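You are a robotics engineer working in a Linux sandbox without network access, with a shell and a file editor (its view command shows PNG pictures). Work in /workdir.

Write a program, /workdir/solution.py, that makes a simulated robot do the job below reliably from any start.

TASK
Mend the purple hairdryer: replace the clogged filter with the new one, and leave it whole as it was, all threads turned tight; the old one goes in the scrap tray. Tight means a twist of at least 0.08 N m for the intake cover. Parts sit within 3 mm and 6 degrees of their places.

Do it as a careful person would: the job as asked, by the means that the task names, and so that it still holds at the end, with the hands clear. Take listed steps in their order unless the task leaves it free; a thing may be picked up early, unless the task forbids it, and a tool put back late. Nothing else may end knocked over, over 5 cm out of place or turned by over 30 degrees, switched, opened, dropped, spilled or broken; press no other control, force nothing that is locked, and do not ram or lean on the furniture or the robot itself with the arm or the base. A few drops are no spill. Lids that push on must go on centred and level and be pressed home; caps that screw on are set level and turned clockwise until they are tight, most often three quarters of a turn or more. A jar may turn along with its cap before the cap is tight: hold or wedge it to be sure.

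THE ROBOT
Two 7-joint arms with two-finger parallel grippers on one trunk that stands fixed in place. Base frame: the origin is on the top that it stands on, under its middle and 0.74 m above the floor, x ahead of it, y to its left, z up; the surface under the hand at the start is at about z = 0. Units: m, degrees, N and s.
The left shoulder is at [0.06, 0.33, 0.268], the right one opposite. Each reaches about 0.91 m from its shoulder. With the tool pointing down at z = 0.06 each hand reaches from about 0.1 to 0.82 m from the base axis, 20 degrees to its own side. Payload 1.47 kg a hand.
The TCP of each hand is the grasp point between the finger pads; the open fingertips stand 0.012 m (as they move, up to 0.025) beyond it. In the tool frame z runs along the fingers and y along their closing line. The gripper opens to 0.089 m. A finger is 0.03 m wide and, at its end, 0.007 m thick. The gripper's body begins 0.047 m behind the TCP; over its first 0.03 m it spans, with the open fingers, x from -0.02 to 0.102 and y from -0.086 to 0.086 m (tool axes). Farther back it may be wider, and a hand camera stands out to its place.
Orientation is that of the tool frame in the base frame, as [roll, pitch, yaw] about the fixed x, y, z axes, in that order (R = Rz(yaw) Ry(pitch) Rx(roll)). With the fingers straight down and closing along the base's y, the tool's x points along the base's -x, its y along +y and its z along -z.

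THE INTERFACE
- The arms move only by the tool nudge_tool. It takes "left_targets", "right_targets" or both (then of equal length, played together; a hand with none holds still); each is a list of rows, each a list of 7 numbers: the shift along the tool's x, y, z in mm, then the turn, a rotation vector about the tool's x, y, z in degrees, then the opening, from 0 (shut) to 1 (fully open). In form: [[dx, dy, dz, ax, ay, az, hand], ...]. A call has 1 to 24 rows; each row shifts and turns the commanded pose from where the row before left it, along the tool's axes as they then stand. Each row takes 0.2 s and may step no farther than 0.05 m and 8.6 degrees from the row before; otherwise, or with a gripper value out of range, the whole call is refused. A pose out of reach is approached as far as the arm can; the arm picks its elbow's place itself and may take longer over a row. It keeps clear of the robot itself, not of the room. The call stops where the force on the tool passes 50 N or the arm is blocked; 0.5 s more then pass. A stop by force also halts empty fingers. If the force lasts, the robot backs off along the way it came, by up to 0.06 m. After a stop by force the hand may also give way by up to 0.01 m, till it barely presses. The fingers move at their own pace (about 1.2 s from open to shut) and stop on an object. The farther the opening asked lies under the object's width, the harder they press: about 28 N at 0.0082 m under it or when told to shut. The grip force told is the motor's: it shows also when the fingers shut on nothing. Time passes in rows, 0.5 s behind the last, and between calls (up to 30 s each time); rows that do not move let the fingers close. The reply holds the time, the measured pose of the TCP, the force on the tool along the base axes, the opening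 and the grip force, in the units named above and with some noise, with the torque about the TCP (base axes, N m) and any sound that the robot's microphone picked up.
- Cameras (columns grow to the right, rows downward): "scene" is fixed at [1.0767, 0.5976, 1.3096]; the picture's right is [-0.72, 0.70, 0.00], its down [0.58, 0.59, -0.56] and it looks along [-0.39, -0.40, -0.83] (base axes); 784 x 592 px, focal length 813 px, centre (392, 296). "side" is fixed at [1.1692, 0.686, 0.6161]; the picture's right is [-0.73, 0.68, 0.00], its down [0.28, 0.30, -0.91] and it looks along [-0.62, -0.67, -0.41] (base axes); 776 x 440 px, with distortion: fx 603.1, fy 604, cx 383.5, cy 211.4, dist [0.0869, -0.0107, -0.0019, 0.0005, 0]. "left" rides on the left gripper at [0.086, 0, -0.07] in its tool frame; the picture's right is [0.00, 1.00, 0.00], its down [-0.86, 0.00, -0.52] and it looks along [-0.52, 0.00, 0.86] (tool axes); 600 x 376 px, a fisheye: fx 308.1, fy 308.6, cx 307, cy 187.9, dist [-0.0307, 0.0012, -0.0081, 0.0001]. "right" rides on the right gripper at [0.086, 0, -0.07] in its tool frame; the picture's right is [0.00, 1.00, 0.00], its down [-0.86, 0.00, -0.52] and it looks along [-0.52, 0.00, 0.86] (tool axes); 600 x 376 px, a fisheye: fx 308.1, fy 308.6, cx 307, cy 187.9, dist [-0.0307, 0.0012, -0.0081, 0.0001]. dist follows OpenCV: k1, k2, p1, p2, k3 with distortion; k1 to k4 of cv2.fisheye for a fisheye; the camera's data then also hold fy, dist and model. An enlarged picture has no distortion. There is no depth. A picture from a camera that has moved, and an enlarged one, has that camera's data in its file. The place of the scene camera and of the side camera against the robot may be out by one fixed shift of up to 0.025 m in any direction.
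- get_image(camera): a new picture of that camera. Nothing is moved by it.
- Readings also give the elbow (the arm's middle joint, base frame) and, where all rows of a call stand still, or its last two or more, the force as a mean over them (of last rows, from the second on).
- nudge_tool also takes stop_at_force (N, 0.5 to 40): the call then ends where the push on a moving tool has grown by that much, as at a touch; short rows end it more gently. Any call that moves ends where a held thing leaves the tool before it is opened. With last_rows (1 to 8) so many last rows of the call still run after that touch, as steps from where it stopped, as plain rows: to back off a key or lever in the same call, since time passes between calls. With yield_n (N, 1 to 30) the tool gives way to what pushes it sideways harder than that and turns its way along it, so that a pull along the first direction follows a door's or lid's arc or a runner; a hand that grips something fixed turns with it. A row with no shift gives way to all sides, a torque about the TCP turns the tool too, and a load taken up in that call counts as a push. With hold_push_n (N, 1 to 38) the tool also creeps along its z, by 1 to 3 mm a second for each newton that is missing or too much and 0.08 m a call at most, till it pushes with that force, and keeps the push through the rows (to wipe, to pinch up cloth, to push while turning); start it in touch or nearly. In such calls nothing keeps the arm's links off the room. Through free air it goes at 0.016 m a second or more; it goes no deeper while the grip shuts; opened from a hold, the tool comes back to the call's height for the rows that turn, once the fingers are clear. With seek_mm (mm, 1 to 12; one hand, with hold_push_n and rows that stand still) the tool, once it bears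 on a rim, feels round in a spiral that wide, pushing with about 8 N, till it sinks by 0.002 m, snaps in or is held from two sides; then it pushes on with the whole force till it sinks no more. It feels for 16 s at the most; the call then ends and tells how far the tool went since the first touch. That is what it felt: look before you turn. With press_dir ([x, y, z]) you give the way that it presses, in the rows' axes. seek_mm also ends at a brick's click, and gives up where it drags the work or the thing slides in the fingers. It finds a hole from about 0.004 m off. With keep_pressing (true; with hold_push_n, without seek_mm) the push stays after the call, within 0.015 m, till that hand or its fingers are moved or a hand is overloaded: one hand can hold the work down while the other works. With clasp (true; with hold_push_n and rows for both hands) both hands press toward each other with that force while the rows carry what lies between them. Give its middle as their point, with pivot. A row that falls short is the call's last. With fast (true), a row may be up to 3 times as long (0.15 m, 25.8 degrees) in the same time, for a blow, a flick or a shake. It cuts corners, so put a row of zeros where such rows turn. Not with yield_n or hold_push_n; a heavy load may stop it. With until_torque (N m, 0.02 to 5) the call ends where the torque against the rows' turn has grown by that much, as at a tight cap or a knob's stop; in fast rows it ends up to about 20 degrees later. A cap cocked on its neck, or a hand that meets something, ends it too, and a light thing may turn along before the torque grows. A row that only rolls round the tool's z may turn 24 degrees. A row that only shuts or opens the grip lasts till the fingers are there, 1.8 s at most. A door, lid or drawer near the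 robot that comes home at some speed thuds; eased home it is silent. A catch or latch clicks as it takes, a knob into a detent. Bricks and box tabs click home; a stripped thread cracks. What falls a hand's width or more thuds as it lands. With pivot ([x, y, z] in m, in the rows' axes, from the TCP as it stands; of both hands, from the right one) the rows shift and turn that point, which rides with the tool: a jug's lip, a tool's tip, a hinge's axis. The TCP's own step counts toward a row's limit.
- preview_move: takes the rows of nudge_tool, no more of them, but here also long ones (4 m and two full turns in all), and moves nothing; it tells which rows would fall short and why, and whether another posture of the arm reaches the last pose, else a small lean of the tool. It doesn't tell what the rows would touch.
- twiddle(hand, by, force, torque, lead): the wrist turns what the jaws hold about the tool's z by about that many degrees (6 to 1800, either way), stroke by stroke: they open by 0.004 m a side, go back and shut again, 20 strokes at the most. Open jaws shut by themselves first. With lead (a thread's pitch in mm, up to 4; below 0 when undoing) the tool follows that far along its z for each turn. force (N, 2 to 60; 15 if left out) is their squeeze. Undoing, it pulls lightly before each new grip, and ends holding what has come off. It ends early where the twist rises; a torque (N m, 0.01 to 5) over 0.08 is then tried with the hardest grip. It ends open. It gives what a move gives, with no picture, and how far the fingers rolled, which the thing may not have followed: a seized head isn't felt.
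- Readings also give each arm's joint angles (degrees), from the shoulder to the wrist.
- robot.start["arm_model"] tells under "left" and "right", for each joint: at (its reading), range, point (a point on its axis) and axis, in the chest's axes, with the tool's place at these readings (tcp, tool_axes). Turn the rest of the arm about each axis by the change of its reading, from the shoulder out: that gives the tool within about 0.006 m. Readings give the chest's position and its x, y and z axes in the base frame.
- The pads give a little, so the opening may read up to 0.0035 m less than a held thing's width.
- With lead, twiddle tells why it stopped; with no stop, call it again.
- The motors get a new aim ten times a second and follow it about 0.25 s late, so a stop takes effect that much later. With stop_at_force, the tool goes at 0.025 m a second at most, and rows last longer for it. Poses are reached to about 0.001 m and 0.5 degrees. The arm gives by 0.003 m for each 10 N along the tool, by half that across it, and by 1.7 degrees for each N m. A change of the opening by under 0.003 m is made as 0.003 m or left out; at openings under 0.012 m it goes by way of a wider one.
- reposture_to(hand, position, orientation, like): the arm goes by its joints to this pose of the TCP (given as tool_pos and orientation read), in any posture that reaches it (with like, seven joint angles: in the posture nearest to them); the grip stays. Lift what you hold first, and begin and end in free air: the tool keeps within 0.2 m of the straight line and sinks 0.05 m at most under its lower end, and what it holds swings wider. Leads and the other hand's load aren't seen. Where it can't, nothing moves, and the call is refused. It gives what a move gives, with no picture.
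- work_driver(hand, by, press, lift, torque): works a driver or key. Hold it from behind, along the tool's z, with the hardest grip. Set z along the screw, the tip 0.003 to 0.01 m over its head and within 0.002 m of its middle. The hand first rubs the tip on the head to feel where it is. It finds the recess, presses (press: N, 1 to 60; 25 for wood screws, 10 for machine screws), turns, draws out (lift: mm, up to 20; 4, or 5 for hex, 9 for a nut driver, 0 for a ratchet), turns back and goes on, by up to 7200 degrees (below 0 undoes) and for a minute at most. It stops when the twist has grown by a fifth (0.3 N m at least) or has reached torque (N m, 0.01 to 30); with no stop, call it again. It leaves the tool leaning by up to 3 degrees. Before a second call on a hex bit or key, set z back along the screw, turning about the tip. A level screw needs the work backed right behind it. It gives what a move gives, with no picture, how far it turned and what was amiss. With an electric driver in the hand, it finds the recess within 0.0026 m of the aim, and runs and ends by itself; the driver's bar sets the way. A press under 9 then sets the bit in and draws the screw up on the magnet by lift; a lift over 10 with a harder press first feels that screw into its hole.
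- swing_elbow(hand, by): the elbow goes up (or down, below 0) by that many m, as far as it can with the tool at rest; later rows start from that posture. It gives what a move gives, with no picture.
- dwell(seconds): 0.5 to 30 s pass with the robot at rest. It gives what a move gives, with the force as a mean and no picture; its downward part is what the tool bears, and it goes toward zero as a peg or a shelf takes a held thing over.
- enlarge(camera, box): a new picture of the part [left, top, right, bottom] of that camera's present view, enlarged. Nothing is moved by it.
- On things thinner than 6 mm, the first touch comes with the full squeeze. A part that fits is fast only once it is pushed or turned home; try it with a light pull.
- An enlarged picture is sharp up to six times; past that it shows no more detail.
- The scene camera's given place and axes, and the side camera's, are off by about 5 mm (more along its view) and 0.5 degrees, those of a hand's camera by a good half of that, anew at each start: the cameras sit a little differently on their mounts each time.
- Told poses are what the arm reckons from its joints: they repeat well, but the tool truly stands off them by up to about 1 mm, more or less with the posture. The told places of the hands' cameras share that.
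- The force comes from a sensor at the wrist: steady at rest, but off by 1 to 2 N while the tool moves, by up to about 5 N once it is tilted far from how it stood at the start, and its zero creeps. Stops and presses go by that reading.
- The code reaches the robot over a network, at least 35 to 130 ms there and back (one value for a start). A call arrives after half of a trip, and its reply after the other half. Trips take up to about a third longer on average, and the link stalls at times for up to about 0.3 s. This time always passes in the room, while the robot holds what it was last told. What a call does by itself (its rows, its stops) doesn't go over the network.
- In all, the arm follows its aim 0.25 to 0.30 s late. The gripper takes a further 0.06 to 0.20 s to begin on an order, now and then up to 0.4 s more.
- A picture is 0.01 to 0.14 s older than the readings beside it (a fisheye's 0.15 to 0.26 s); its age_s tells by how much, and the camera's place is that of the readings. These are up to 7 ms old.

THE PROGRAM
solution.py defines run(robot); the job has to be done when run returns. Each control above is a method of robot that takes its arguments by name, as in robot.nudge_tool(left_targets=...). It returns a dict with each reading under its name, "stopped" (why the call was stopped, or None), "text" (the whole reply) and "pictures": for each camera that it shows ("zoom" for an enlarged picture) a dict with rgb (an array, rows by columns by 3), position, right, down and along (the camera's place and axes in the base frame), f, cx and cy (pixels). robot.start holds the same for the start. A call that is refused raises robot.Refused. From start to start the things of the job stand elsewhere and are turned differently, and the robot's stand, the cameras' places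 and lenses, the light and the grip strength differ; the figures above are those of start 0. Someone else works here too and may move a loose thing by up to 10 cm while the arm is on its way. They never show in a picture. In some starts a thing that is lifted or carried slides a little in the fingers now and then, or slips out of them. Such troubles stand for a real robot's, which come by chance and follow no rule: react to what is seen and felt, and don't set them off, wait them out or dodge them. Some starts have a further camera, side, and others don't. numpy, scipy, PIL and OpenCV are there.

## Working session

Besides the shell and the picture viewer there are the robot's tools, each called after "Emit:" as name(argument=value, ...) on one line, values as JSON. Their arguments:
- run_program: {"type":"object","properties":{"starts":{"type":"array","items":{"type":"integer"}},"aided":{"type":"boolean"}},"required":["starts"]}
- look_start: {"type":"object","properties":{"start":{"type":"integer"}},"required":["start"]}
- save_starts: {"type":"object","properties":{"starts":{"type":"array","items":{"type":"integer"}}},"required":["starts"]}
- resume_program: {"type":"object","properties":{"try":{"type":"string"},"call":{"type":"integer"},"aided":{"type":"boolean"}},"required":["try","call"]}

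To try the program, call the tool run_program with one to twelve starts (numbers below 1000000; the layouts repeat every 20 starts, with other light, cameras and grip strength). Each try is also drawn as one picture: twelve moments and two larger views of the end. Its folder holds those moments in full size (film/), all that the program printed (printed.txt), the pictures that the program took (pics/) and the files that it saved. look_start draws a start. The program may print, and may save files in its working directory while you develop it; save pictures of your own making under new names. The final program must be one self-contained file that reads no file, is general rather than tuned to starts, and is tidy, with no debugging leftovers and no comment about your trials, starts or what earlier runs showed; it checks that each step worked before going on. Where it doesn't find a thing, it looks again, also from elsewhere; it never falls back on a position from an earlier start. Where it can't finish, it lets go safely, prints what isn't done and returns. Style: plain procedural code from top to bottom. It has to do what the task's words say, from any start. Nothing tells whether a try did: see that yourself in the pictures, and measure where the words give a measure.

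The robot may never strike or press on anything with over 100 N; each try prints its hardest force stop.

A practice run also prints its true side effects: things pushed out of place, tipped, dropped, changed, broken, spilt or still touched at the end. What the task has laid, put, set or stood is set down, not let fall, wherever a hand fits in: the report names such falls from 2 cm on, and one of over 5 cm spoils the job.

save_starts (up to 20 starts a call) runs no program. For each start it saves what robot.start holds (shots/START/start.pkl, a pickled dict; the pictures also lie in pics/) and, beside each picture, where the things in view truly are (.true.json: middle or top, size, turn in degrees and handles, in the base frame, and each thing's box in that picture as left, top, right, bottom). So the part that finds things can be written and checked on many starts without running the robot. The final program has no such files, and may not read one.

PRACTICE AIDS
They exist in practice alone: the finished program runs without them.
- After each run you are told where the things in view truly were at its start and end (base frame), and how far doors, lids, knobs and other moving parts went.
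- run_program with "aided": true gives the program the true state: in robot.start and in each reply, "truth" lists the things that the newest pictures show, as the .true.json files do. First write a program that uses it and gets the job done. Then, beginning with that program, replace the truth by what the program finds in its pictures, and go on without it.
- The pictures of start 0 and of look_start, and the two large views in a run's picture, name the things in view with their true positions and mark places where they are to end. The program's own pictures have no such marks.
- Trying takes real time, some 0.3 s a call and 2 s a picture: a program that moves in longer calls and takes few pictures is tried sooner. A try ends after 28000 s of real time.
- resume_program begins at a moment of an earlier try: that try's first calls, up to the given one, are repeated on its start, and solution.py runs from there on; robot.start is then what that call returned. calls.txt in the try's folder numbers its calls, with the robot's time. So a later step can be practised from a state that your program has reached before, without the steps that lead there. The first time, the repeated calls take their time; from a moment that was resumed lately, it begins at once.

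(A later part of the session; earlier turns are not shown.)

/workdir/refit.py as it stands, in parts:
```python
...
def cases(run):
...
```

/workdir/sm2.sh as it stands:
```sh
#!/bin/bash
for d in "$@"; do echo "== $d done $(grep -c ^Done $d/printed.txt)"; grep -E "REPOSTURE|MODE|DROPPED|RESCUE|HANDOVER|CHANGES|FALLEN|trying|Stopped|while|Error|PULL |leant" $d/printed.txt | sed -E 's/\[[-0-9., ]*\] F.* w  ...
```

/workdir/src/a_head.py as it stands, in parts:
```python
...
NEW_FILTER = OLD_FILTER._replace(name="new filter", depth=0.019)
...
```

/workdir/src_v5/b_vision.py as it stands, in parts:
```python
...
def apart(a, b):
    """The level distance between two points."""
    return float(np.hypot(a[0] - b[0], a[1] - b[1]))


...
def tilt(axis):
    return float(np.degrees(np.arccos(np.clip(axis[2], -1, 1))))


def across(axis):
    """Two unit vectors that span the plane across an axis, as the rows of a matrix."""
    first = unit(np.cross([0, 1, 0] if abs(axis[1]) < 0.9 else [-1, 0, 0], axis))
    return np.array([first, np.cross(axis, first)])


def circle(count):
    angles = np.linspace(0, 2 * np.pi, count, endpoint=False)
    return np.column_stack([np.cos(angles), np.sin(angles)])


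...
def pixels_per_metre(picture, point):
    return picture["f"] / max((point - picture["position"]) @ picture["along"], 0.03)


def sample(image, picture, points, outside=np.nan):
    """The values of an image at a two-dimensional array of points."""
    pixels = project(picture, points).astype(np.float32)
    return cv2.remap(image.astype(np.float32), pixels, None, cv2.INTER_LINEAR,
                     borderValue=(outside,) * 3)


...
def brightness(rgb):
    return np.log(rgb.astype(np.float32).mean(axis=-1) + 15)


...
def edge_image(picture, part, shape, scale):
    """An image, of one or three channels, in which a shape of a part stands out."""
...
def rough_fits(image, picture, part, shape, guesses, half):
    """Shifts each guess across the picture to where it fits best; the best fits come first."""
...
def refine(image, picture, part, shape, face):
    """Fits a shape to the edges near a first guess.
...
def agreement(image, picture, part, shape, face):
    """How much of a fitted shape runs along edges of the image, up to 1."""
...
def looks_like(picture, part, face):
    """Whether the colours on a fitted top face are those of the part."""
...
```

Emit:
run_program(starts=[165,166,167,168,169,170,171,172,173,174,175,176], aided=true)

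```text
start 165: the program ran to its end; ended at 481 s after 296 calls; force stops 0; side effects: none; picture: runs/053_start165/film.png
truly, at the start (base frame, m): new filter middle [0.694, 0.079, 0.021], turned 180.0 degrees; intake cover middle [0.553, 0.064, 0.173], turned 180.0 degrees; scrap top [0.158, 0.095, 0.004], turned 144.0 degrees; purple hairdryer middle [0.492, 0.064, 0.093], turned 180.0 degrees; dryer holder middle [0.509, 0.064, 0.07], turned 180.0 degrees; dryer service board middle [0.584, -0.031, 0.004], turned 180.0 degrees
truly, at the end (base frame, m): new filter middle [0.553, 0.064, 0.169], turned 174.0 degrees; lint screen middle [0.552, 0.064, 0.178], turned 62.0 degrees; intake cover middle [0.553, 0.065, 0.173], turned 170.0 degrees; clogged filter middle [0.158, 0.095, 0.017], turned 142.0 degrees; scrap top [0.158, 0.095, 0.004], turned 144.0 degrees

start 166: the program ran to its end; ended at 476 s after 306 calls; force stops 0; side effects: none; picture: runs/053_start166/film.png
truly, at the start (base frame, m): new filter middle [0.547, -0.223, 0.021], turned 135.0 degrees; intake cover middle [0.436, -0.133, 0.173], turned 135.0 degrees; scrap top [0.099, 0.122, 0.004], turned 162.0 degrees; purple hairdryer middle [0.393, -0.09, 0.093], turned 135.0 degrees; dryer service board middle [0.391, -0.223, 0.004], turned 135.0 degrees; dryer holder middle [0.405, -0.102, 0.07], turned 135.0 degrees
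truly, at the end (base frame, m): new filter middle [0.438, -0.133, 0.169], turned 151.0 degrees; intake cover middle [0.437, -0.133, 0.173], turned -117.0 degrees; clogged filter middle [0.097, 0.123, 0.017], turned 132.0 degrees; scrap top [0.099, 0.122, 0.004], turned 162.0 degrees; dryer leaflet middle [0.396, -0.609, 0.133], turned 135.0 degrees

start 167: the program ran to its end; ended at 575 s after 354 calls; force stops 0; side effects: none; picture: runs/053_start167/film.png
truly, at the start (base frame, m): new filter middle [0.511, -0.258, 0.021], turned 135.0 degrees; intake cover middle [0.401, -0.169, 0.173], turned 135.0 degrees; scrap top [0.161, 0.142, 0.004], turned 157.0 degrees; purple hairdryer middle [0.358, -0.125, 0.093], turned 135.0 degrees; dryer service board middle [0.356, -0.258, 0.004], turned 135.0 degrees; dryer holder middle [0.37, -0.138, 0.07], turned 135.0 degrees; dryer leaflet middle [0.32, -0.613, 0.133], turned 135.0 degrees; scrap tray middle [0.161, 0.142, 0.012], turned 157.0 degrees
truly, at the end (base frame, m): new filter middle [0.402, -0.167, 0.169], turned 152.0 degrees; intake cover middle [0.401, -0.168, 0.173], turned 166.0 degrees; clogged filter middle [0.16, 0.142, 0.017], turned -165.0 degrees; scrap top [0.161, 0.142, 0.004], turned 157.0 degrees; dryer leaflet middle [0.32, -0.613, 0.133], turned 135.0 degrees; purple hairdryer middle [0.357, -0.125, 0.093], turned 136.0 degrees
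truly, parts that move: pink mailer left outer wall turns from 90 (shut) to 0 (open) degrees: -0 at the start, -0 to -0 on the way, -0 at the end; pink mailer left front ear turns from 90 (shut) to 0 (open) degrees: -0 at the start, -0 to -0 on the way, -0 at the end; pink mailer front wall turns from 90 (shut) to 0 (open) degrees: 0 at the start, 0 to 0 on the way, 0 at the end

start 168: the program ran to its end; ended at 618 s after 363 calls; force stops 0; side effects: none; picture: runs/053_start168/film.png
truly, at the start (base frame, m): new filter middle [0.694, 0.079, 0.021], turned 180.0 degrees; intake cover middle [0.553, 0.064, 0.173], turned 180.0 degrees; scrap top [0.158, -0.005, 0.004], turned -153.0 degrees; purple hairdryer middle [0.492, 0.064, 0.093], turned 180.0 degrees; dryer holder middle [0.509, 0.064, 0.07], turned 180.0 degrees
truly, at the end (base frame, m): new filter middle [0.553, 0.064, 0.169], turned 164.0 degrees; lint screen middle [0.553, 0.064, 0.178], turned 51.0 degrees; intake cover middle [0.553, 0.064, 0.173], turned 154.0 degrees; clogged filter middle [0.158, -0.005, 0.017], turned 2.0 degrees; scrap top [0.158, -0.005, 0.004], turned -153.0 degrees

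start 169: the program ran to its end; ended at 517 s after 344 calls; force stops 0; side effects: none; picture: runs/053_start169/film.png
truly, at the start (base frame, m): new filter middle [0.476, -0.223, 0.021], turned 135.0 degrees; intake cover middle [0.366, -0.133, 0.173], turned 135.0 degrees; scrap top [0.064, 0.14, 0.004], turned 119.0 degrees; purple hairdryer middle [0.322, -0.09, 0.093], turned 135.0 degrees; dryer service board middle [0.321, -0.223, 0.004], turned 135.0 degrees; dryer leaflet middle [0.287, -0.58, 0.133], turned 135.0 degrees; dryer holder middle [0.335, -0.102, 0.07], turned 135.0 degrees
truly, at the end (base frame, m): new filter middle [0.366, -0.132, 0.169], turned 154.0 degrees; intake cover middle [0.366, -0.133, 0.173], turned -132.0 degrees; clogged filter middle [0.063, 0.139, 0.017], turned 86.0 degrees; scrap top [0.064, 0.14, 0.004], turned 119.0 degrees; dryer leaflet middle [0.287, -0.58, 0.133], turned 135.0 degrees
truly, parts that move: pink mailer left front ear turns from 90 (shut) to 0 (open) degrees: -0 at the start, -0 to -0 on the way, -0 at the end; pink mailer right front ear turns from 90 (shut) to 0 (open) degrees: -0 at the start, -0 to -0 on the way, -0 at the end; pink mailer front wall turns from 90 (shut) to 0 (open) degrees: 0 at the start, 0 to 0 on the way, 0 at the end

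start 170: the program ran to its end; ended at 503 s after 316 calls; force stops 0; side effects: none; picture: runs/053_start170/film.png
truly, at the start (base frame, m): new filter middle [0.694, 0.079, 0.021], turned 180.0 degrees; intake cover middle [0.553, 0.064, 0.173], turned 180.0 degrees; scrap top [0.172, 0.136, 0.004], turned -176.0 degrees; purple hairdryer middle [0.491, 0.064, 0.093], turned 180.0 degrees; dryer holder middle [0.509, 0.064, 0.07], turned -180.0 degrees
truly, at the end (base frame, m): new filter middle [0.553, 0.063, 0.169], turned 173.0 degrees; lint screen middle [0.552, 0.064, 0.178], turned 151.0 degrees; intake cover middle [0.553, 0.064, 0.173], turned -179.0 degrees; clogged filter middle [0.171, 0.136, 0.017], turned 149.0 degrees; scrap top [0.172, 0.136, 0.004], turned -176.0 degrees

start 171: the program ran to its end; ended at 557 s after 359 calls; force stops 0; side effects: none; picture: runs/053_start171/film.png
truly, at the start (base frame, m): new filter middle [0.694, 0.079, 0.021], turned 180.0 degrees; intake cover middle [0.553, 0.064, 0.173], turned 180.0 degrees; scrap top [0.155, -0.004, 0.004], turned -164.0 degrees; purple hairdryer middle [0.491, 0.064, 0.093], turned 180.0 degrees; dryer holder middle [0.509, 0.064, 0.07], turned -180.0 degrees
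truly, at the end (base frame, m): new filter middle [0.553, 0.064, 0.169], turned 173.0 degrees; lint screen middle [0.553, 0.064, 0.178], turned 76.0 degrees; intake cover middle [0.553, 0.064, 0.173], turned 151.0 degrees; clogged filter middle [0.154, -0.004, 0.017], turned 15.0 degrees; scrap top [0.155, -0.004, 0.004], turned -164.0 degrees
truly, parts that move: pink mailer left front ear turns from 90 (shut) to 0 (open) degrees: -0 at the start, -0 to -0 on the way, -0 at the end; pink mailer front wall turns from 90 (shut) to 0 (open) degrees: 0 at the start, 0 to 0 on the way, 0 at the end; pink mailer right front ear turns from 90 (shut) to 0 (open) degrees: -0 at the start, -0 to -0 on the way, -0 at the end

start 172: the program ran to its end; ended at 1190 s after 850 calls; force stops 0; side effects: none; picture: runs/053_start172/film.png
truly, at the start (base frame, m): new filter middle [0.694, 0.079, 0.021], turned 180.0 degrees; intake cover middle [0.553, 0.064, 0.173], turned 180.0 degrees; scrap top [0.158, 0.167, 0.004], turned 161.0 degrees; purple hairdryer middle [0.492, 0.064, 0.093], turned 180.0 degrees; dryer holder middle [0.509, 0.064, 0.07], turned 180.0 degrees; dryer service board middle [0.584, -0.031, 0.004], turned 180.0 degrees; scrap tray middle [0.158, 0.167, 0.012], turned 161.0 degrees
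truly, at the end (base frame, m): new filter middle [0.554, 0.063, 0.169], turned 173.0 degrees; lint screen middle [0.555, 0.062, 0.178], turned 14.0 degrees; intake cover middle [0.444, -0.071, 0.024], turned 161.0 degrees; clogged filter middle [0.159, 0.168, 0.017], turned -58.0 degrees; scrap top [0.158, 0.167, 0.004], turned 161.0 degrees
truly, parts that move: pink mailer left front ear turns from 90 (shut) to 0 (open) degrees: -0 at the start, -0 to -0 on the way, -0 at the end; pink mailer front wall turns from 90 (shut) to 0 (open) degrees: 0 at the start, 0 to 0 on the way, 0 at the end; pink mailer right front ear turns from 90 (shut) to 0 (open) degrees: -0 at the start, -0 to -0 on the way, -0 at the end

start 173: the program ran to its end; ended at 834 s after 546 calls; force stops 0; side effects: dr filter on the floor; picture: runs/053_start173/film.png
truly, at the start (base frame, m): new filter middle [0.476, -0.223, 0.021], turned 135.0 degrees; intake cover middle [0.366, -0.134, 0.173], turned 135.0 degrees; scrap top [0.087, 0.168, 0.004], turned 144.0 degrees; purple hairdryer middle [0.322, -0.09, 0.093], turned 135.0 degrees; dryer holder middle [0.335, -0.103, 0.07], turned 135.0 degrees; dryer service board middle [0.321, -0.223, 0.004], turned 135.0 degrees
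truly, at the end (base frame, m): lint screen middle [0.45, 0.011, 0.006], turned 142.0 degrees; intake cover middle [0.366, -0.286, 0.024], turned -134.0 degrees; clogged filter middle [0.086, 0.169, 0.017], turned 84.0 degrees; scrap top [0.087, 0.168, 0.004], turned 144.0 degrees; dryer leaflet middle [0.29, -0.573, 0.133], turned 135.0 degrees

start 174: the program ran to its end; ended at 470 s after 307 calls; force stops 0; side effects: none; picture: runs/053_start174/film.png
truly, at the start (base frame, m): new filter middle [0.547, -0.223, 0.021], turned 135.0 degrees; intake cover middle [0.436, -0.133, 0.173], turned 135.0 degrees; scrap top [0.126, 0.108, 0.004], turned 123.0 degrees; purple hairdryer middle [0.393, -0.09, 0.093], turned 135.0 degrees; dryer service board middle [0.391, -0.223, 0.004], turned 135.0 degrees; dryer holder middle [0.405, -0.102, 0.07], turned 135.0 degrees
truly, at the end (base frame, m): new filter middle [0.437, -0.133, 0.169], turned -165.0 degrees; intake cover middle [0.436, -0.133, 0.173], turned 134.0 degrees; clogged filter middle [0.126, 0.108, 0.017], turned -171.0 degrees; scrap top [0.126, 0.108, 0.004], turned 123.0 degrees; dryer leaflet middle [0.361, -0.578, 0.133], turned 134.0 degrees

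start 175: the program ran to its end; ended at 553 s after 343 calls; force stops 0; side effects: none; picture: runs/053_start175/film.png
truly, at the start (base frame, m): new filter middle [0.547, -0.223, 0.021], turned 135.0 degrees; intake cover middle [0.436, -0.133, 0.173], turned 135.0 degrees; scrap top [0.135, 0.105, 0.004], turned 165.0 degrees; purple hairdryer middle [0.393, -0.09, 0.093], turned 135.0 degrees; dryer holder middle [0.405, -0.102, 0.07], turned 135.0 degrees; dryer service board middle [0.391, -0.223, 0.004], turned 135.0 degrees; scrap tray middle [0.135, 0.105, 0.012], turned 165.0 degrees; dryer leaflet middle [0.36, -0.574, 0.133], turned 135.0 degrees
truly, at the end (base frame, m): new filter middle [0.438, -0.133, 0.169], turned -164.0 degrees; intake cover middle [0.437, -0.133, 0.173], turned -178.0 degrees; clogged filter middle [0.134, 0.104, 0.017], turned -172.0 degrees; scrap top [0.135, 0.105, 0.004], turned 165.0 degrees; dryer leaflet middle [0.36, -0.574, 0.133], turned 135.0 degrees

start 176: the program ran to its end; ended at 495 s after 317 calls; force stops 0; side effects: none; picture: runs/053_start176/film.png
truly, at the start (base frame, m): new filter middle [0.694, 0.079, 0.021], turned 180.0 degrees; intake cover middle [0.553, 0.064, 0.173], turned 180.0 degrees; scrap top [0.164, -0.006, 0.004], turned 157.0 degrees; purple hairdryer middle [0.492, 0.064, 0.093], turned 180.0 degrees; dryer holder middle [0.509, 0.064, 0.07], turned 180.0 degrees
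truly, at the end (base frame, m): new filter middle [0.553, 0.064, 0.169], turned 173.0 degrees; intake cover middle [0.553, 0.064, 0.173], turned -174.0 degrees; clogged filter middle [0.163, -0.008, 0.017], turned 133.0 degrees; scrap top [0.164, -0.006, 0.004], turned 157.0 degrees
```

```bash
cd /workdir && W=170 H=12 ./sm2.sh runs/053_start*; for d in runs/053_start*; do echo $(basename $d) lowered: $(grep 'lowered' $d/printed.txt | awk '{print $NF}' | head -22 | tr '\n' ' ') felt: $(grep felt $d/printed.txt | awk '$4!="False"{print $2":"$4}' | tr '\n' ' '); done
```

```text
== runs/053_start165 done 8
== runs/053_start166 done 8
== runs/053_start167 done 8
 1     PULL APART 140
== runs/053_start168 done 8
 1     PULL APART 127
 1   trying again: the left hand was stopped: stopped in row 5 (left hand): the held thing left the tool; the commanded pose is now the measured one
== runs/053_start169 done 8
== runs/053_start170 done 8
== runs/053_start171 done 8
 1     PULL APART 145
 1   trying again: the right hand was stopped: stopped in row 8 (right hand): the held thing left the tool; the commanded pose is now the measured one
 1     CHANGES 197 [[444, -400], [228, -260], [420, -108], [40, -440], [596, 268], [488, -48], [716, -188], [216, -116]]
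== runs/053_start172 done 6
 1     PULL APART 137
 5   trying again: the intake cover keeps catching above its seat
11   trying again: the left hand does not reach the place for the intake cover
 1 Stopped, because too many attempts have failed.
== runs/053_start173 done 4
 1   trying again: the new filter is no longer seen where it was
 1     CHANGES 193 [[432, -168], [476, -208], [68, 212], [380, -244], [84, -164], [108, -360], [464, 52], [-32, -200]]
 1   trying again: the right hand met something on its way
 1   trying again: the right hand was stopped: stopped in row 14 (right hand): the held thing left the tool; the commanded pose is now the measured one
 1     CHANGES 240 [[472, -208], [68, 212], [380, -240], [124, -156], [116, -332], [464, 52], [368, -332], [172, -320]]
 1     fallen? 293 new filter FALLEN [ 408.8 -146.5   25.5] tilt 84 az 138 q 0.46 False
 1     RESCUE 296 right axis [-0.9  0.   0.5] lean 33 yaw -72
 1   trying again: the fingers do not hold the new filter
 1     CHANGES 316 [[472, -208], [380, -240], [68, 212], [-40, 376], [464, 52], [116, -156], [228, -96], [368, -332]]
 1     fallen? 367 new filter FALLEN [ 366.7 -103.2   25.5] tilt 98 az -133 q 0.45 False
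 1   trying again: neither hand reaches the new filter
 1     CHANGES 383 [[476, -208], [384, -244], [72, 212], [84, -160], [460, 52], [12, 60], [-8, 388], [364, -332]]
== runs/053_start174 done 8
 1   trying again: the fan hub is not seen in the dryer
== runs/053_start175 done 8
 1     PULL APART 125
 1   trying again: the fingers do not hold the clogged filter
 1   trying again: the fan hub is not seen in the dryer
== runs/053_start176 done 8
053_start165 lowered: 2.9 6.4 -0.9 5.6 None 4.7 felt: 2:-0.3 15:-6.6 2:0.1
053_start166 lowered: 3.1 -2.0 -1.1 5.1 -0.8 4.6 felt: 2:-0.8 15:-6.4 2:0.2
053_start167 lowered: 3.8 19.2 7.1 3.6 -0.7 5.3 0.0 4.8 felt: 2:0.2 15:-7.0 2:-0.1
053_start168 lowered: 4.2 19.7 8.2 4.1 0.2 5.1 None 4.3 felt: 2:0.4 15:-7.0 2:0.2
053_start169 lowered: 3.3 5.4 -0.1 5.3 None 10.5 10.1 10.2 10.5 4.4 felt: 2:-0.2 15:-6.8 2:0.1
053_start170 lowered: -4.2 6.6 -0.5 5.8 None 4.0 felt: 2:-0.1 15:-7.1 2:0.1
053_start171 lowered: 3.2 13.4 2.2 -1.3 5.6 None 4.1 felt: 2:-0.4 15:-6.7 2:0.1
053_start172 lowered: 3.7 19.3 6.1 3.3 -0.1 5.9 6.5 8.4 None 25.5 26.6 11.2 11.2 24.9 10.0 25.7 11.7 25.8 11.9 11.2 25.4 11.2 felt: 2:-0.1 15:-6.8
053_start173 lowered: 3.0 4.5 -0.6 felt: 2:-0.8
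053_start174 lowered: 4.1 6.9 -0.1 5.6 -0.6 4.7 felt: 2:-0.5 15:-6.8 2:0.1
053_start175 lowered: 4.0 12.8 12.4 -0.2 5.6 None 4.6 felt: 2:1.1 15:-6.6 2:0.2
053_start176 lowered: -4.1 6.4 -0.2 5.2 None 4.3 felt: 2:0.5 15:-7.1 2:-0.4
```

```bash
cd /workdir && grep ' cal ' runs/053_start172/printed.txt | cut -c1-45; grep -v '^$' runs/053_start172/printed.txt | grep -v preview | grep -v settled | sed -n '/Done: lay/,$p' | cut -c1-135 | sed -n '4,56p'; echo; grep -v '^$' runs/053_start173/printed.txt | grep -v preview | grep -B6 -A3 -E 'held thing left|thud' | cut -c1-170 | head -22
```

```text
    cal right [553.3  62.8 188.4] [-1.5 -2.1 
    cal left [552.2  64.2 188.3] [-3.3  1.1  
    fallen? 253 new filter None ([0.694, 0.079, 0.021], 0)
    257 425s new filter [694.   79.3  33.6] tilt 0.6 n 241 q 0.54 T [694, 79, 21] tilt 0 err [-0.   0.3 -0.4] 0.6s
    261 431s new filter [694.3  79.2  33.5] tilt 0.4 n 248 q 0.56 T [694, 79, 21] tilt 0 err [ 0.3  0.2 -0.5] 0.5s
    grasped 270 left 0.0391 [0.1, 0.1, 0.3]
    274 446s fan hub [551.7  64.4 154.5] tilt 0.6 n 90 q 0.99 T [491, 64, 93] tilt 0 0.1s
    275 446s new filter [552.   64.4 292.8] tilt 0.7 n 243 q 0.48 T [552, 64, 280] tilt 0 err [-0.   0.4 -1.2] 0.6s
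    278 449s new filter [552.4  63.4 197.9] tilt 0.3 n 255 q 0.51 T [552, 64, 185] tilt 0 err [ 0.4 -0.6 -0.1] 0.6s
    # 287 nudge_tool left [0.5525, 0.0645, 0.1925] F [-0.2, -1.0, 1.1] T [0.07, -0.11, -0.03] w 0.0391 ['TOUCH']
    lowered new filter [552.2  64.2 181.8] 5.9
    292 465s new filter [552.5  63.7 188.6] tilt 0.6 n 156 q 0.46 T [553, 64, 175] tilt 0 err [-0.5 -0.3  0.6] 0.7s
    295 468s new filter [552.7  63.6 188.1] tilt 0.4 n 186 q 0.50 T [553, 64, 175] tilt 0 err [-0.3 -0.4  0.1] 0.6s
    # 298 nudge_tool left [0.5533, 0.0629, 0.2065] F [0.6, -0.1, 1.5] T [0.06, 0.0, -0.02] w 0.0 ['TOUCH']
    felt 15 181.5 -6.8
    301 480s new filter [562.3  57.8 181.8] tilt 6.0 n 106 q 0.25 T [553, 63, 169] tilt 0 err [ 9.3 -5.2 -0.2] 0.6s
Done: put in the new filter
    304 484s lint screen [422.3 -71.   20.5] tilt 0.2 n 90 q 0.99 T [423, -71, 14] tilt 0 err [-0.7 -0.   0.5] 0.2s
    307 487s lint screen [422.7 -70.8  19.6] tilt 0.2 n 90 q 0.99 T [423, -71, 14] tilt 0 err [-0.3  0.2 -0.4] 0.1s
    311 492s lint screen [422.3 -71.   19.2] tilt 0.4 n 90 q 0.99 T [423, -71, 14] tilt 0 err [-0.7  0.  -0.8] 0.1s
    grasped 316 left 0.0461 [0.1, -0.5, 0.3]
    320 504s new filter [560.2  59.6 192.3] tilt 8.5 n 138 q 0.37 T [553, 63, 169] tilt 0 err [ 7.2 -3.4 10.3] 0.7s
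    321 504s lint screen [562.3  57.4 285.7] tilt 0.6 n 90 q 0.99 T [563, 57, 280] tilt 0 err [-0.7  0.4 -1.3] 0.1s
    324 507s lint screen [555.5  62.1 199.3] tilt 0.9 n 90 q 0.99 T [556, 62, 194] tilt 1 err [-0.5  0.1 -0.7] 0.1s
    # 325 nudge_tool left [0.5558, 0.0624, 0.2028] F [-0.3, -0.1, 1.0] T [0.03, 0.05, -0.02] w 0.0461 ['TOUCH']
    lowered lint screen [555.6  61.9 183.9] 6.5
    327 512s lint screen [556.5  61.7 198.5] tilt 8.1 n 90 q 0.99 T [556, 62, 193] tilt 8 err [ 0.5 -0.3 -5.5] 0.1s
    330 514s lint screen [557.2  62.  199.3] tilt 0.4 n 90 q 0.99 T [558, 62, 194] tilt 0 err [-0.8 -0.  -0.7] 0.1s
    # 331 nudge_tool left [0.5544, 0.0637, 0.2044] F [-0.1, -0.3, 0.2] T [0.04, 0.01, -0.01] w 0.0461 ['TOUCH']
    lowered lint screen [556.8  61.9 183.9] 8.4
    333 518s lint screen [557.6  61.6 198.6] tilt 6.5 n 90 q 0.99 T [557, 62, 193] tilt 6 err [ 0.6 -0.4 -4.4] 0.2s
    336 520s lint screen [554.3  61.8 199.6] tilt 0.3 n 89 q 0.98 T [554, 62, 194] tilt 0 err [ 0.3 -0.2 -0.4] 0.1s
    lowered lint screen [554.4  61.9 183.9] None
    343 530s lint screen [553.4  62.6 184. ] tilt 0.4 n 88 q 0.97 T [554, 62, 178] tilt 0 err [-0.6  0.6  0. ] 0.2s
    346 532s lint screen [553.5  62.7 183.6] tilt 0.2 n 90 q 0.99 T [554, 62, 178] tilt 0 err [-0.5  0.7 -0.4] 0.1s
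Done: put back the lint screen
    349 535s intake cover [555.3 -65.1  39.5] tilt 0.2 n 90 q 1.00 T [556, -66, 24] tilt 0 err [-0.7  0.9 -1.5] 0.2s
    353 546s intake cover [555.9 -65.6  39.5] tilt 0.1 n 90 q 1.00 T [556, -66, 24] tilt 0 err [-0.1  0.4 -1.5] 0.1s
    357 551s intake cover [555.9 -65.7  39.6] tilt 0.2 n 90 q 1.00 T [556, -66, 24] tilt 0 err [-0.1  0.3 -1.4] 0.1s
    grasped 361 left 0.0564 [-0.3, -0.4, 0.6]
    365 562s lint screen [553.3  62.6 183.3] tilt 0.4 n 90 q 0.99 T [554, 62, 178] tilt 0 err [-0.7  0.6 -0.7] 0.2s
    366 562s intake cover [555.2  61.7 302.5] tilt 0.5 n 90 q 1.00 T [555, 61, 287] tilt 0 err [ 0.2  0.7 -0.5] 0.2s
    369 564s intake cover [555.6  62.3 221.1] tilt 0.5 n 90 q 1.00 T [556, 62, 206] tilt 0 err [-0.4  0.3 -0.9] 0.1s
    # 373 nudge_tool left [0.5563, 0.0624, 0.2099] F [-0.6, 0.1, 1.1] T [0.03, 0.02, -0.01] w 0.0564 ['TOUCH']
    lowered intake cover [555.6  61.9 188.3] 25.5
    375 571s intake cover [555.1  61.3 221.4] tilt 0.9 n 90 q 1.00 T [556, 61, 206] tilt 1 err [-0.9  0.3 -1.6] 0.1s
    378 573s intake cover [556.6  62.4 221.2] tilt 0.9 n 90 q 1.00 T [557, 62, 206] tilt 1 err [-0.4  0.4 -0.8] 0.1s
    # 380 nudge_tool left [0.5577, 0.0615, 0.211] F [-0.4, 0.1, 1.0] T [0.0, 0.01, -0.01] w 0.0564 ['TOUCH']
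    lowered intake cover [556.8  61.9 188.3] 26.6
    382 578s intake cover [557.4  61.2 221.6] tilt 1.0 n 90 q 1.00 T [558, 61, 206] tilt 1 err [-0.6  0.2 -1.4] 0.1s
    385 580s intake cover [555.   62.7 221. ] tilt 1.0 n 90 q 1.00 T [555, 62, 206] tilt 1 err [ 0.   0.7 -1. ] 0.1s
    # 387 nudge_tool left [0.5545, 0.062, 0.1956] F [0.1, -0.2, 0.9] T [0.05, -0.01, -0.02] w 0.0564 ['TOUCH']
    lowered intake cover [554.4  61.9 188.3] 11.2
    389 588s intake cover [553.8  61.5 221.4] tilt 1.0 n 90 q 1.00 T [554, 61, 206] tilt 1 err [-0.2  0.5 -1.6] 0.1s
    392 590s intake cover [555.8  63.  221. ] tilt 1.5 n 90 q 1.00 T [556, 63, 206] tilt 1 err [-0.2  0.  -2. ] 0.1s

    207 298s new filter [ 436.3 -189.1   34.7] tilt 0.2 n 255 q 0.63 T [437, -186, 21] tilt 0 err [-0.7 -3.1  0.7] 0.7s
    parked right [34, -14, -12, 125, -3, 70, 93] [-8, -10, -11, 99, -2, 91, 2]
    213 316s new filter [ 435.7 -188.2   32.7] tilt 0.4 n 243 q 0.50 T [437, -186, 21] tilt 0 err [-1.3 -2.2 -1.3] 0.6s
    217 321s new filter [ 434.  -189.6   32.2] tilt 2.3 n 222 q 0.57 T [437, -186, 21] tilt 0 err [-3.  -3.6 -1.8] 0.5s
    settled 6 [-0.   0.3  0.2]
    grasped 224 right 0.0393 [-0.3, -1.7, 3.1]
    # 225 nudge_tool right [0.5255, -0.1555, 0.2695] F [0.2, -1.2, 0.3] T [0.16, 0.02, -0.1] w 0.034 ['heard: thud', 'stopped in row 14 (right hand): the held thing left 
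  trying again: the right hand was stopped: stopped in row 14 (right hand): the held thing left the tool; the commanded pose is now the measured one
    # 226 nudge_tool right [0.5255, -0.1554, 0.2697] F [0.4, -1.4, 0.3] T [0.18, 0.03, -0.13] w 0.0441 ['heard: thud, thud']
    230 339s new filter None T [2017, -720, -721] tilt 90 0.7s
    fallen? 230 new filter None ([2.017, -0.72, -0.721], 90)
    234 348s new filter None T [2017, -720, -721] tilt 90 0.7s
```

```bash
cd /workdir && python3 refit.py new runs/053_start172 | grep sunk | cut -c1-130; ONLY=$(python3 refit.py new runs/053_start172 | grep sunk | awk '{printf "%s ", $2}') python3 refit.py new runs/053_start172 >/dev/null; grep -h -A1 'felt 15' runs/05*/printed.txt | grep 'new filter \[' | sed -E 's/.* q ([0-9.]+).*/\1/' | sort -n | tr '\n' ' '
```

```text
053 326 new filter sunk d=0.19 [552.5  63.7 188.6] tilt 0.6 n 156 q 0.46 err [-0.5 -0.3  0.6] truetilt 0 0.7s
053 329 new filter sunk d=0.14 [552.7  63.6 188.1] tilt 0.4 n 186 q 0.50 err [-0.3 -0.4  0.1] truetilt 0 0.6s
053 335 new filter sunk d=0.14 [562.3  57.8 181.8] tilt 6.0 n 106 q 0.25 err [ 9.3 -5.2 -0.2] truetilt 0 0.6s
053 355 new filter sunk d=0.20 [560.2  59.6 192.3] tilt 8.5 n 138 q 0.37 err [ 7.2 -3.4 10.3] truetilt 0 0.7s
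0.25 0.29 0.36 0.40 0.40 0.42 0.44 0.45 0.45 0.46 0.47 0.47 0.47 0.48 0.48 0.48 0.49 0.50 0.51 0.52 0.52 0.53 0.53 0.53 0.53 0.54 0.54 0.54 0.54 0.55 0.55 0.56 0.56 0.56 0.56 0.57 0.57 0.57 0.58 0.59 0.60 0.60 0.61 0.61 0.61 0.61 
```

View /workdir/m.png

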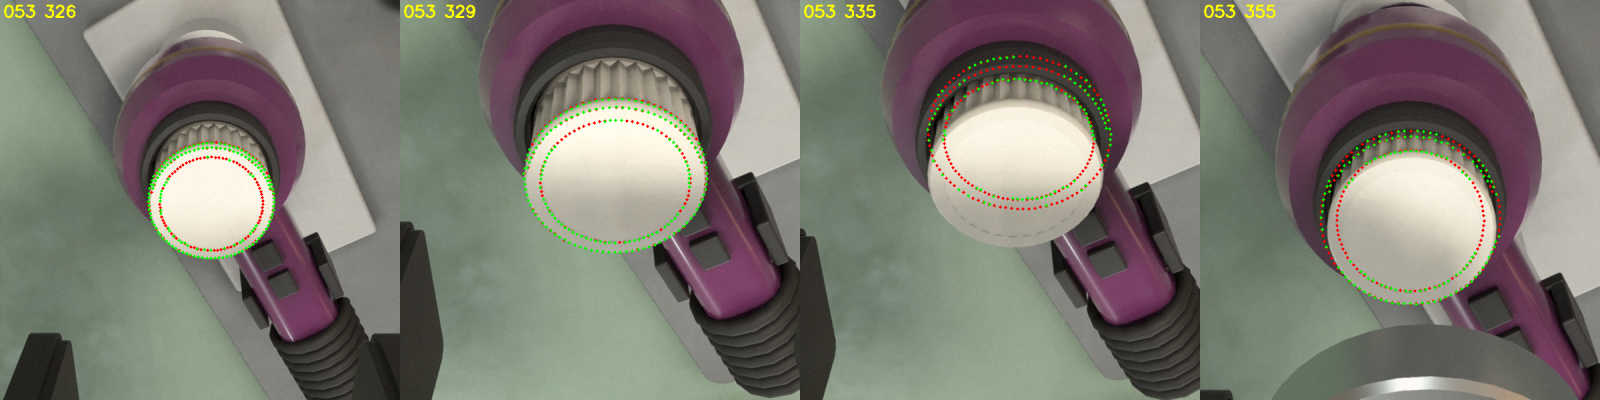

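```bash
cd /workdir && cat > t12.py <<'E'
from refit import *
np.set_printoptions(precision=2)
def stats(p,face):
    spokes=circle(60)@across(face.axis)
    B=lambda a,b: brightness(sample(p['rgb'],p,face.top+spokes[:,None]*np.linspace(a,b,12)[:,None],outside=0).reshape(-1,3))
    m=B(.003,.0145); r=B(.0166,.0178)
    return np.median(r)-np.median(m), np.percentile(m,10)-np.percentile(r,10), np.percentile(np.abs(np.diff(m.reshape(60,12),axis=1)),85)
for f,p,part,guess,half,sunk,old,tr,T in cases('runs/053_start172'):
    if f[-8:-5] in('335',):
        img=edge_image(p,part,'head',pixels_per_metre(p,guess.top))
        for st in [guess]+rough_fits(img,p,part,'head',[guess],half):
            face,px,sh=refine(img,p,part,'head',st); print(1000*st.top,1000*face.top,round(tilt(face.axis),1),round(sh*agreement(img,p,part,'head',face),2),looks_like(p,part,face),np.array(stats(p,face)))
G={}
for run in sys.argv[1:]:
    for f,p,part,guess,half,sunk,old,tr,T in cases(run):
        if part is not NEW_FILTER or not old or not tr: continue
        G.setdefault((apart(old.top,tr['centre'])<0.0045,bool(sunk),p['hinge'] is not None),[]).append(stats(p,old))
for k,v in sorted(G.items()): print(k,len(v),np.percentile(np.array(v),[0,50,98,100],axis=0).T.tolist().__repr__()[:0],*np.percentile(np.array(v),[0,50,98,100],axis=0).T[:2])
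E
python3 t12.py runs/05[0-3]_* runs/029_*
```

```text
[552.2   64.16 181.8 ] [551.22  64.25 179.5 ] 3.8 0.22 True [-0.03  0.03  0.02]
[560.44  59.29 175.88] [562.62  57.83 181.42] 7.9 0.25 True [-0.68  1.22  0.04]
(False, False, False) 2  [-0.56 -0.3  -0.05 -0.04] [0.5  0.53 0.55 0.55]
(False, True, False) 12  [-0.92 -0.23 -0.07 -0.07] [0.19 0.56 1.27 1.29]
(True, False, False) 255  [-0.1  -0.    0.06  0.12] [-0.02  0.03  0.13  0.2 ]
(True, False, True) 148  [-0.32 -0.01  0.11  0.16] [0.03 0.25 0.44 0.49]
(True, True, False) 215  [-0.09 -0.02  0.08  0.12] [-0.09  0.05  0.14  0.3 ]
```

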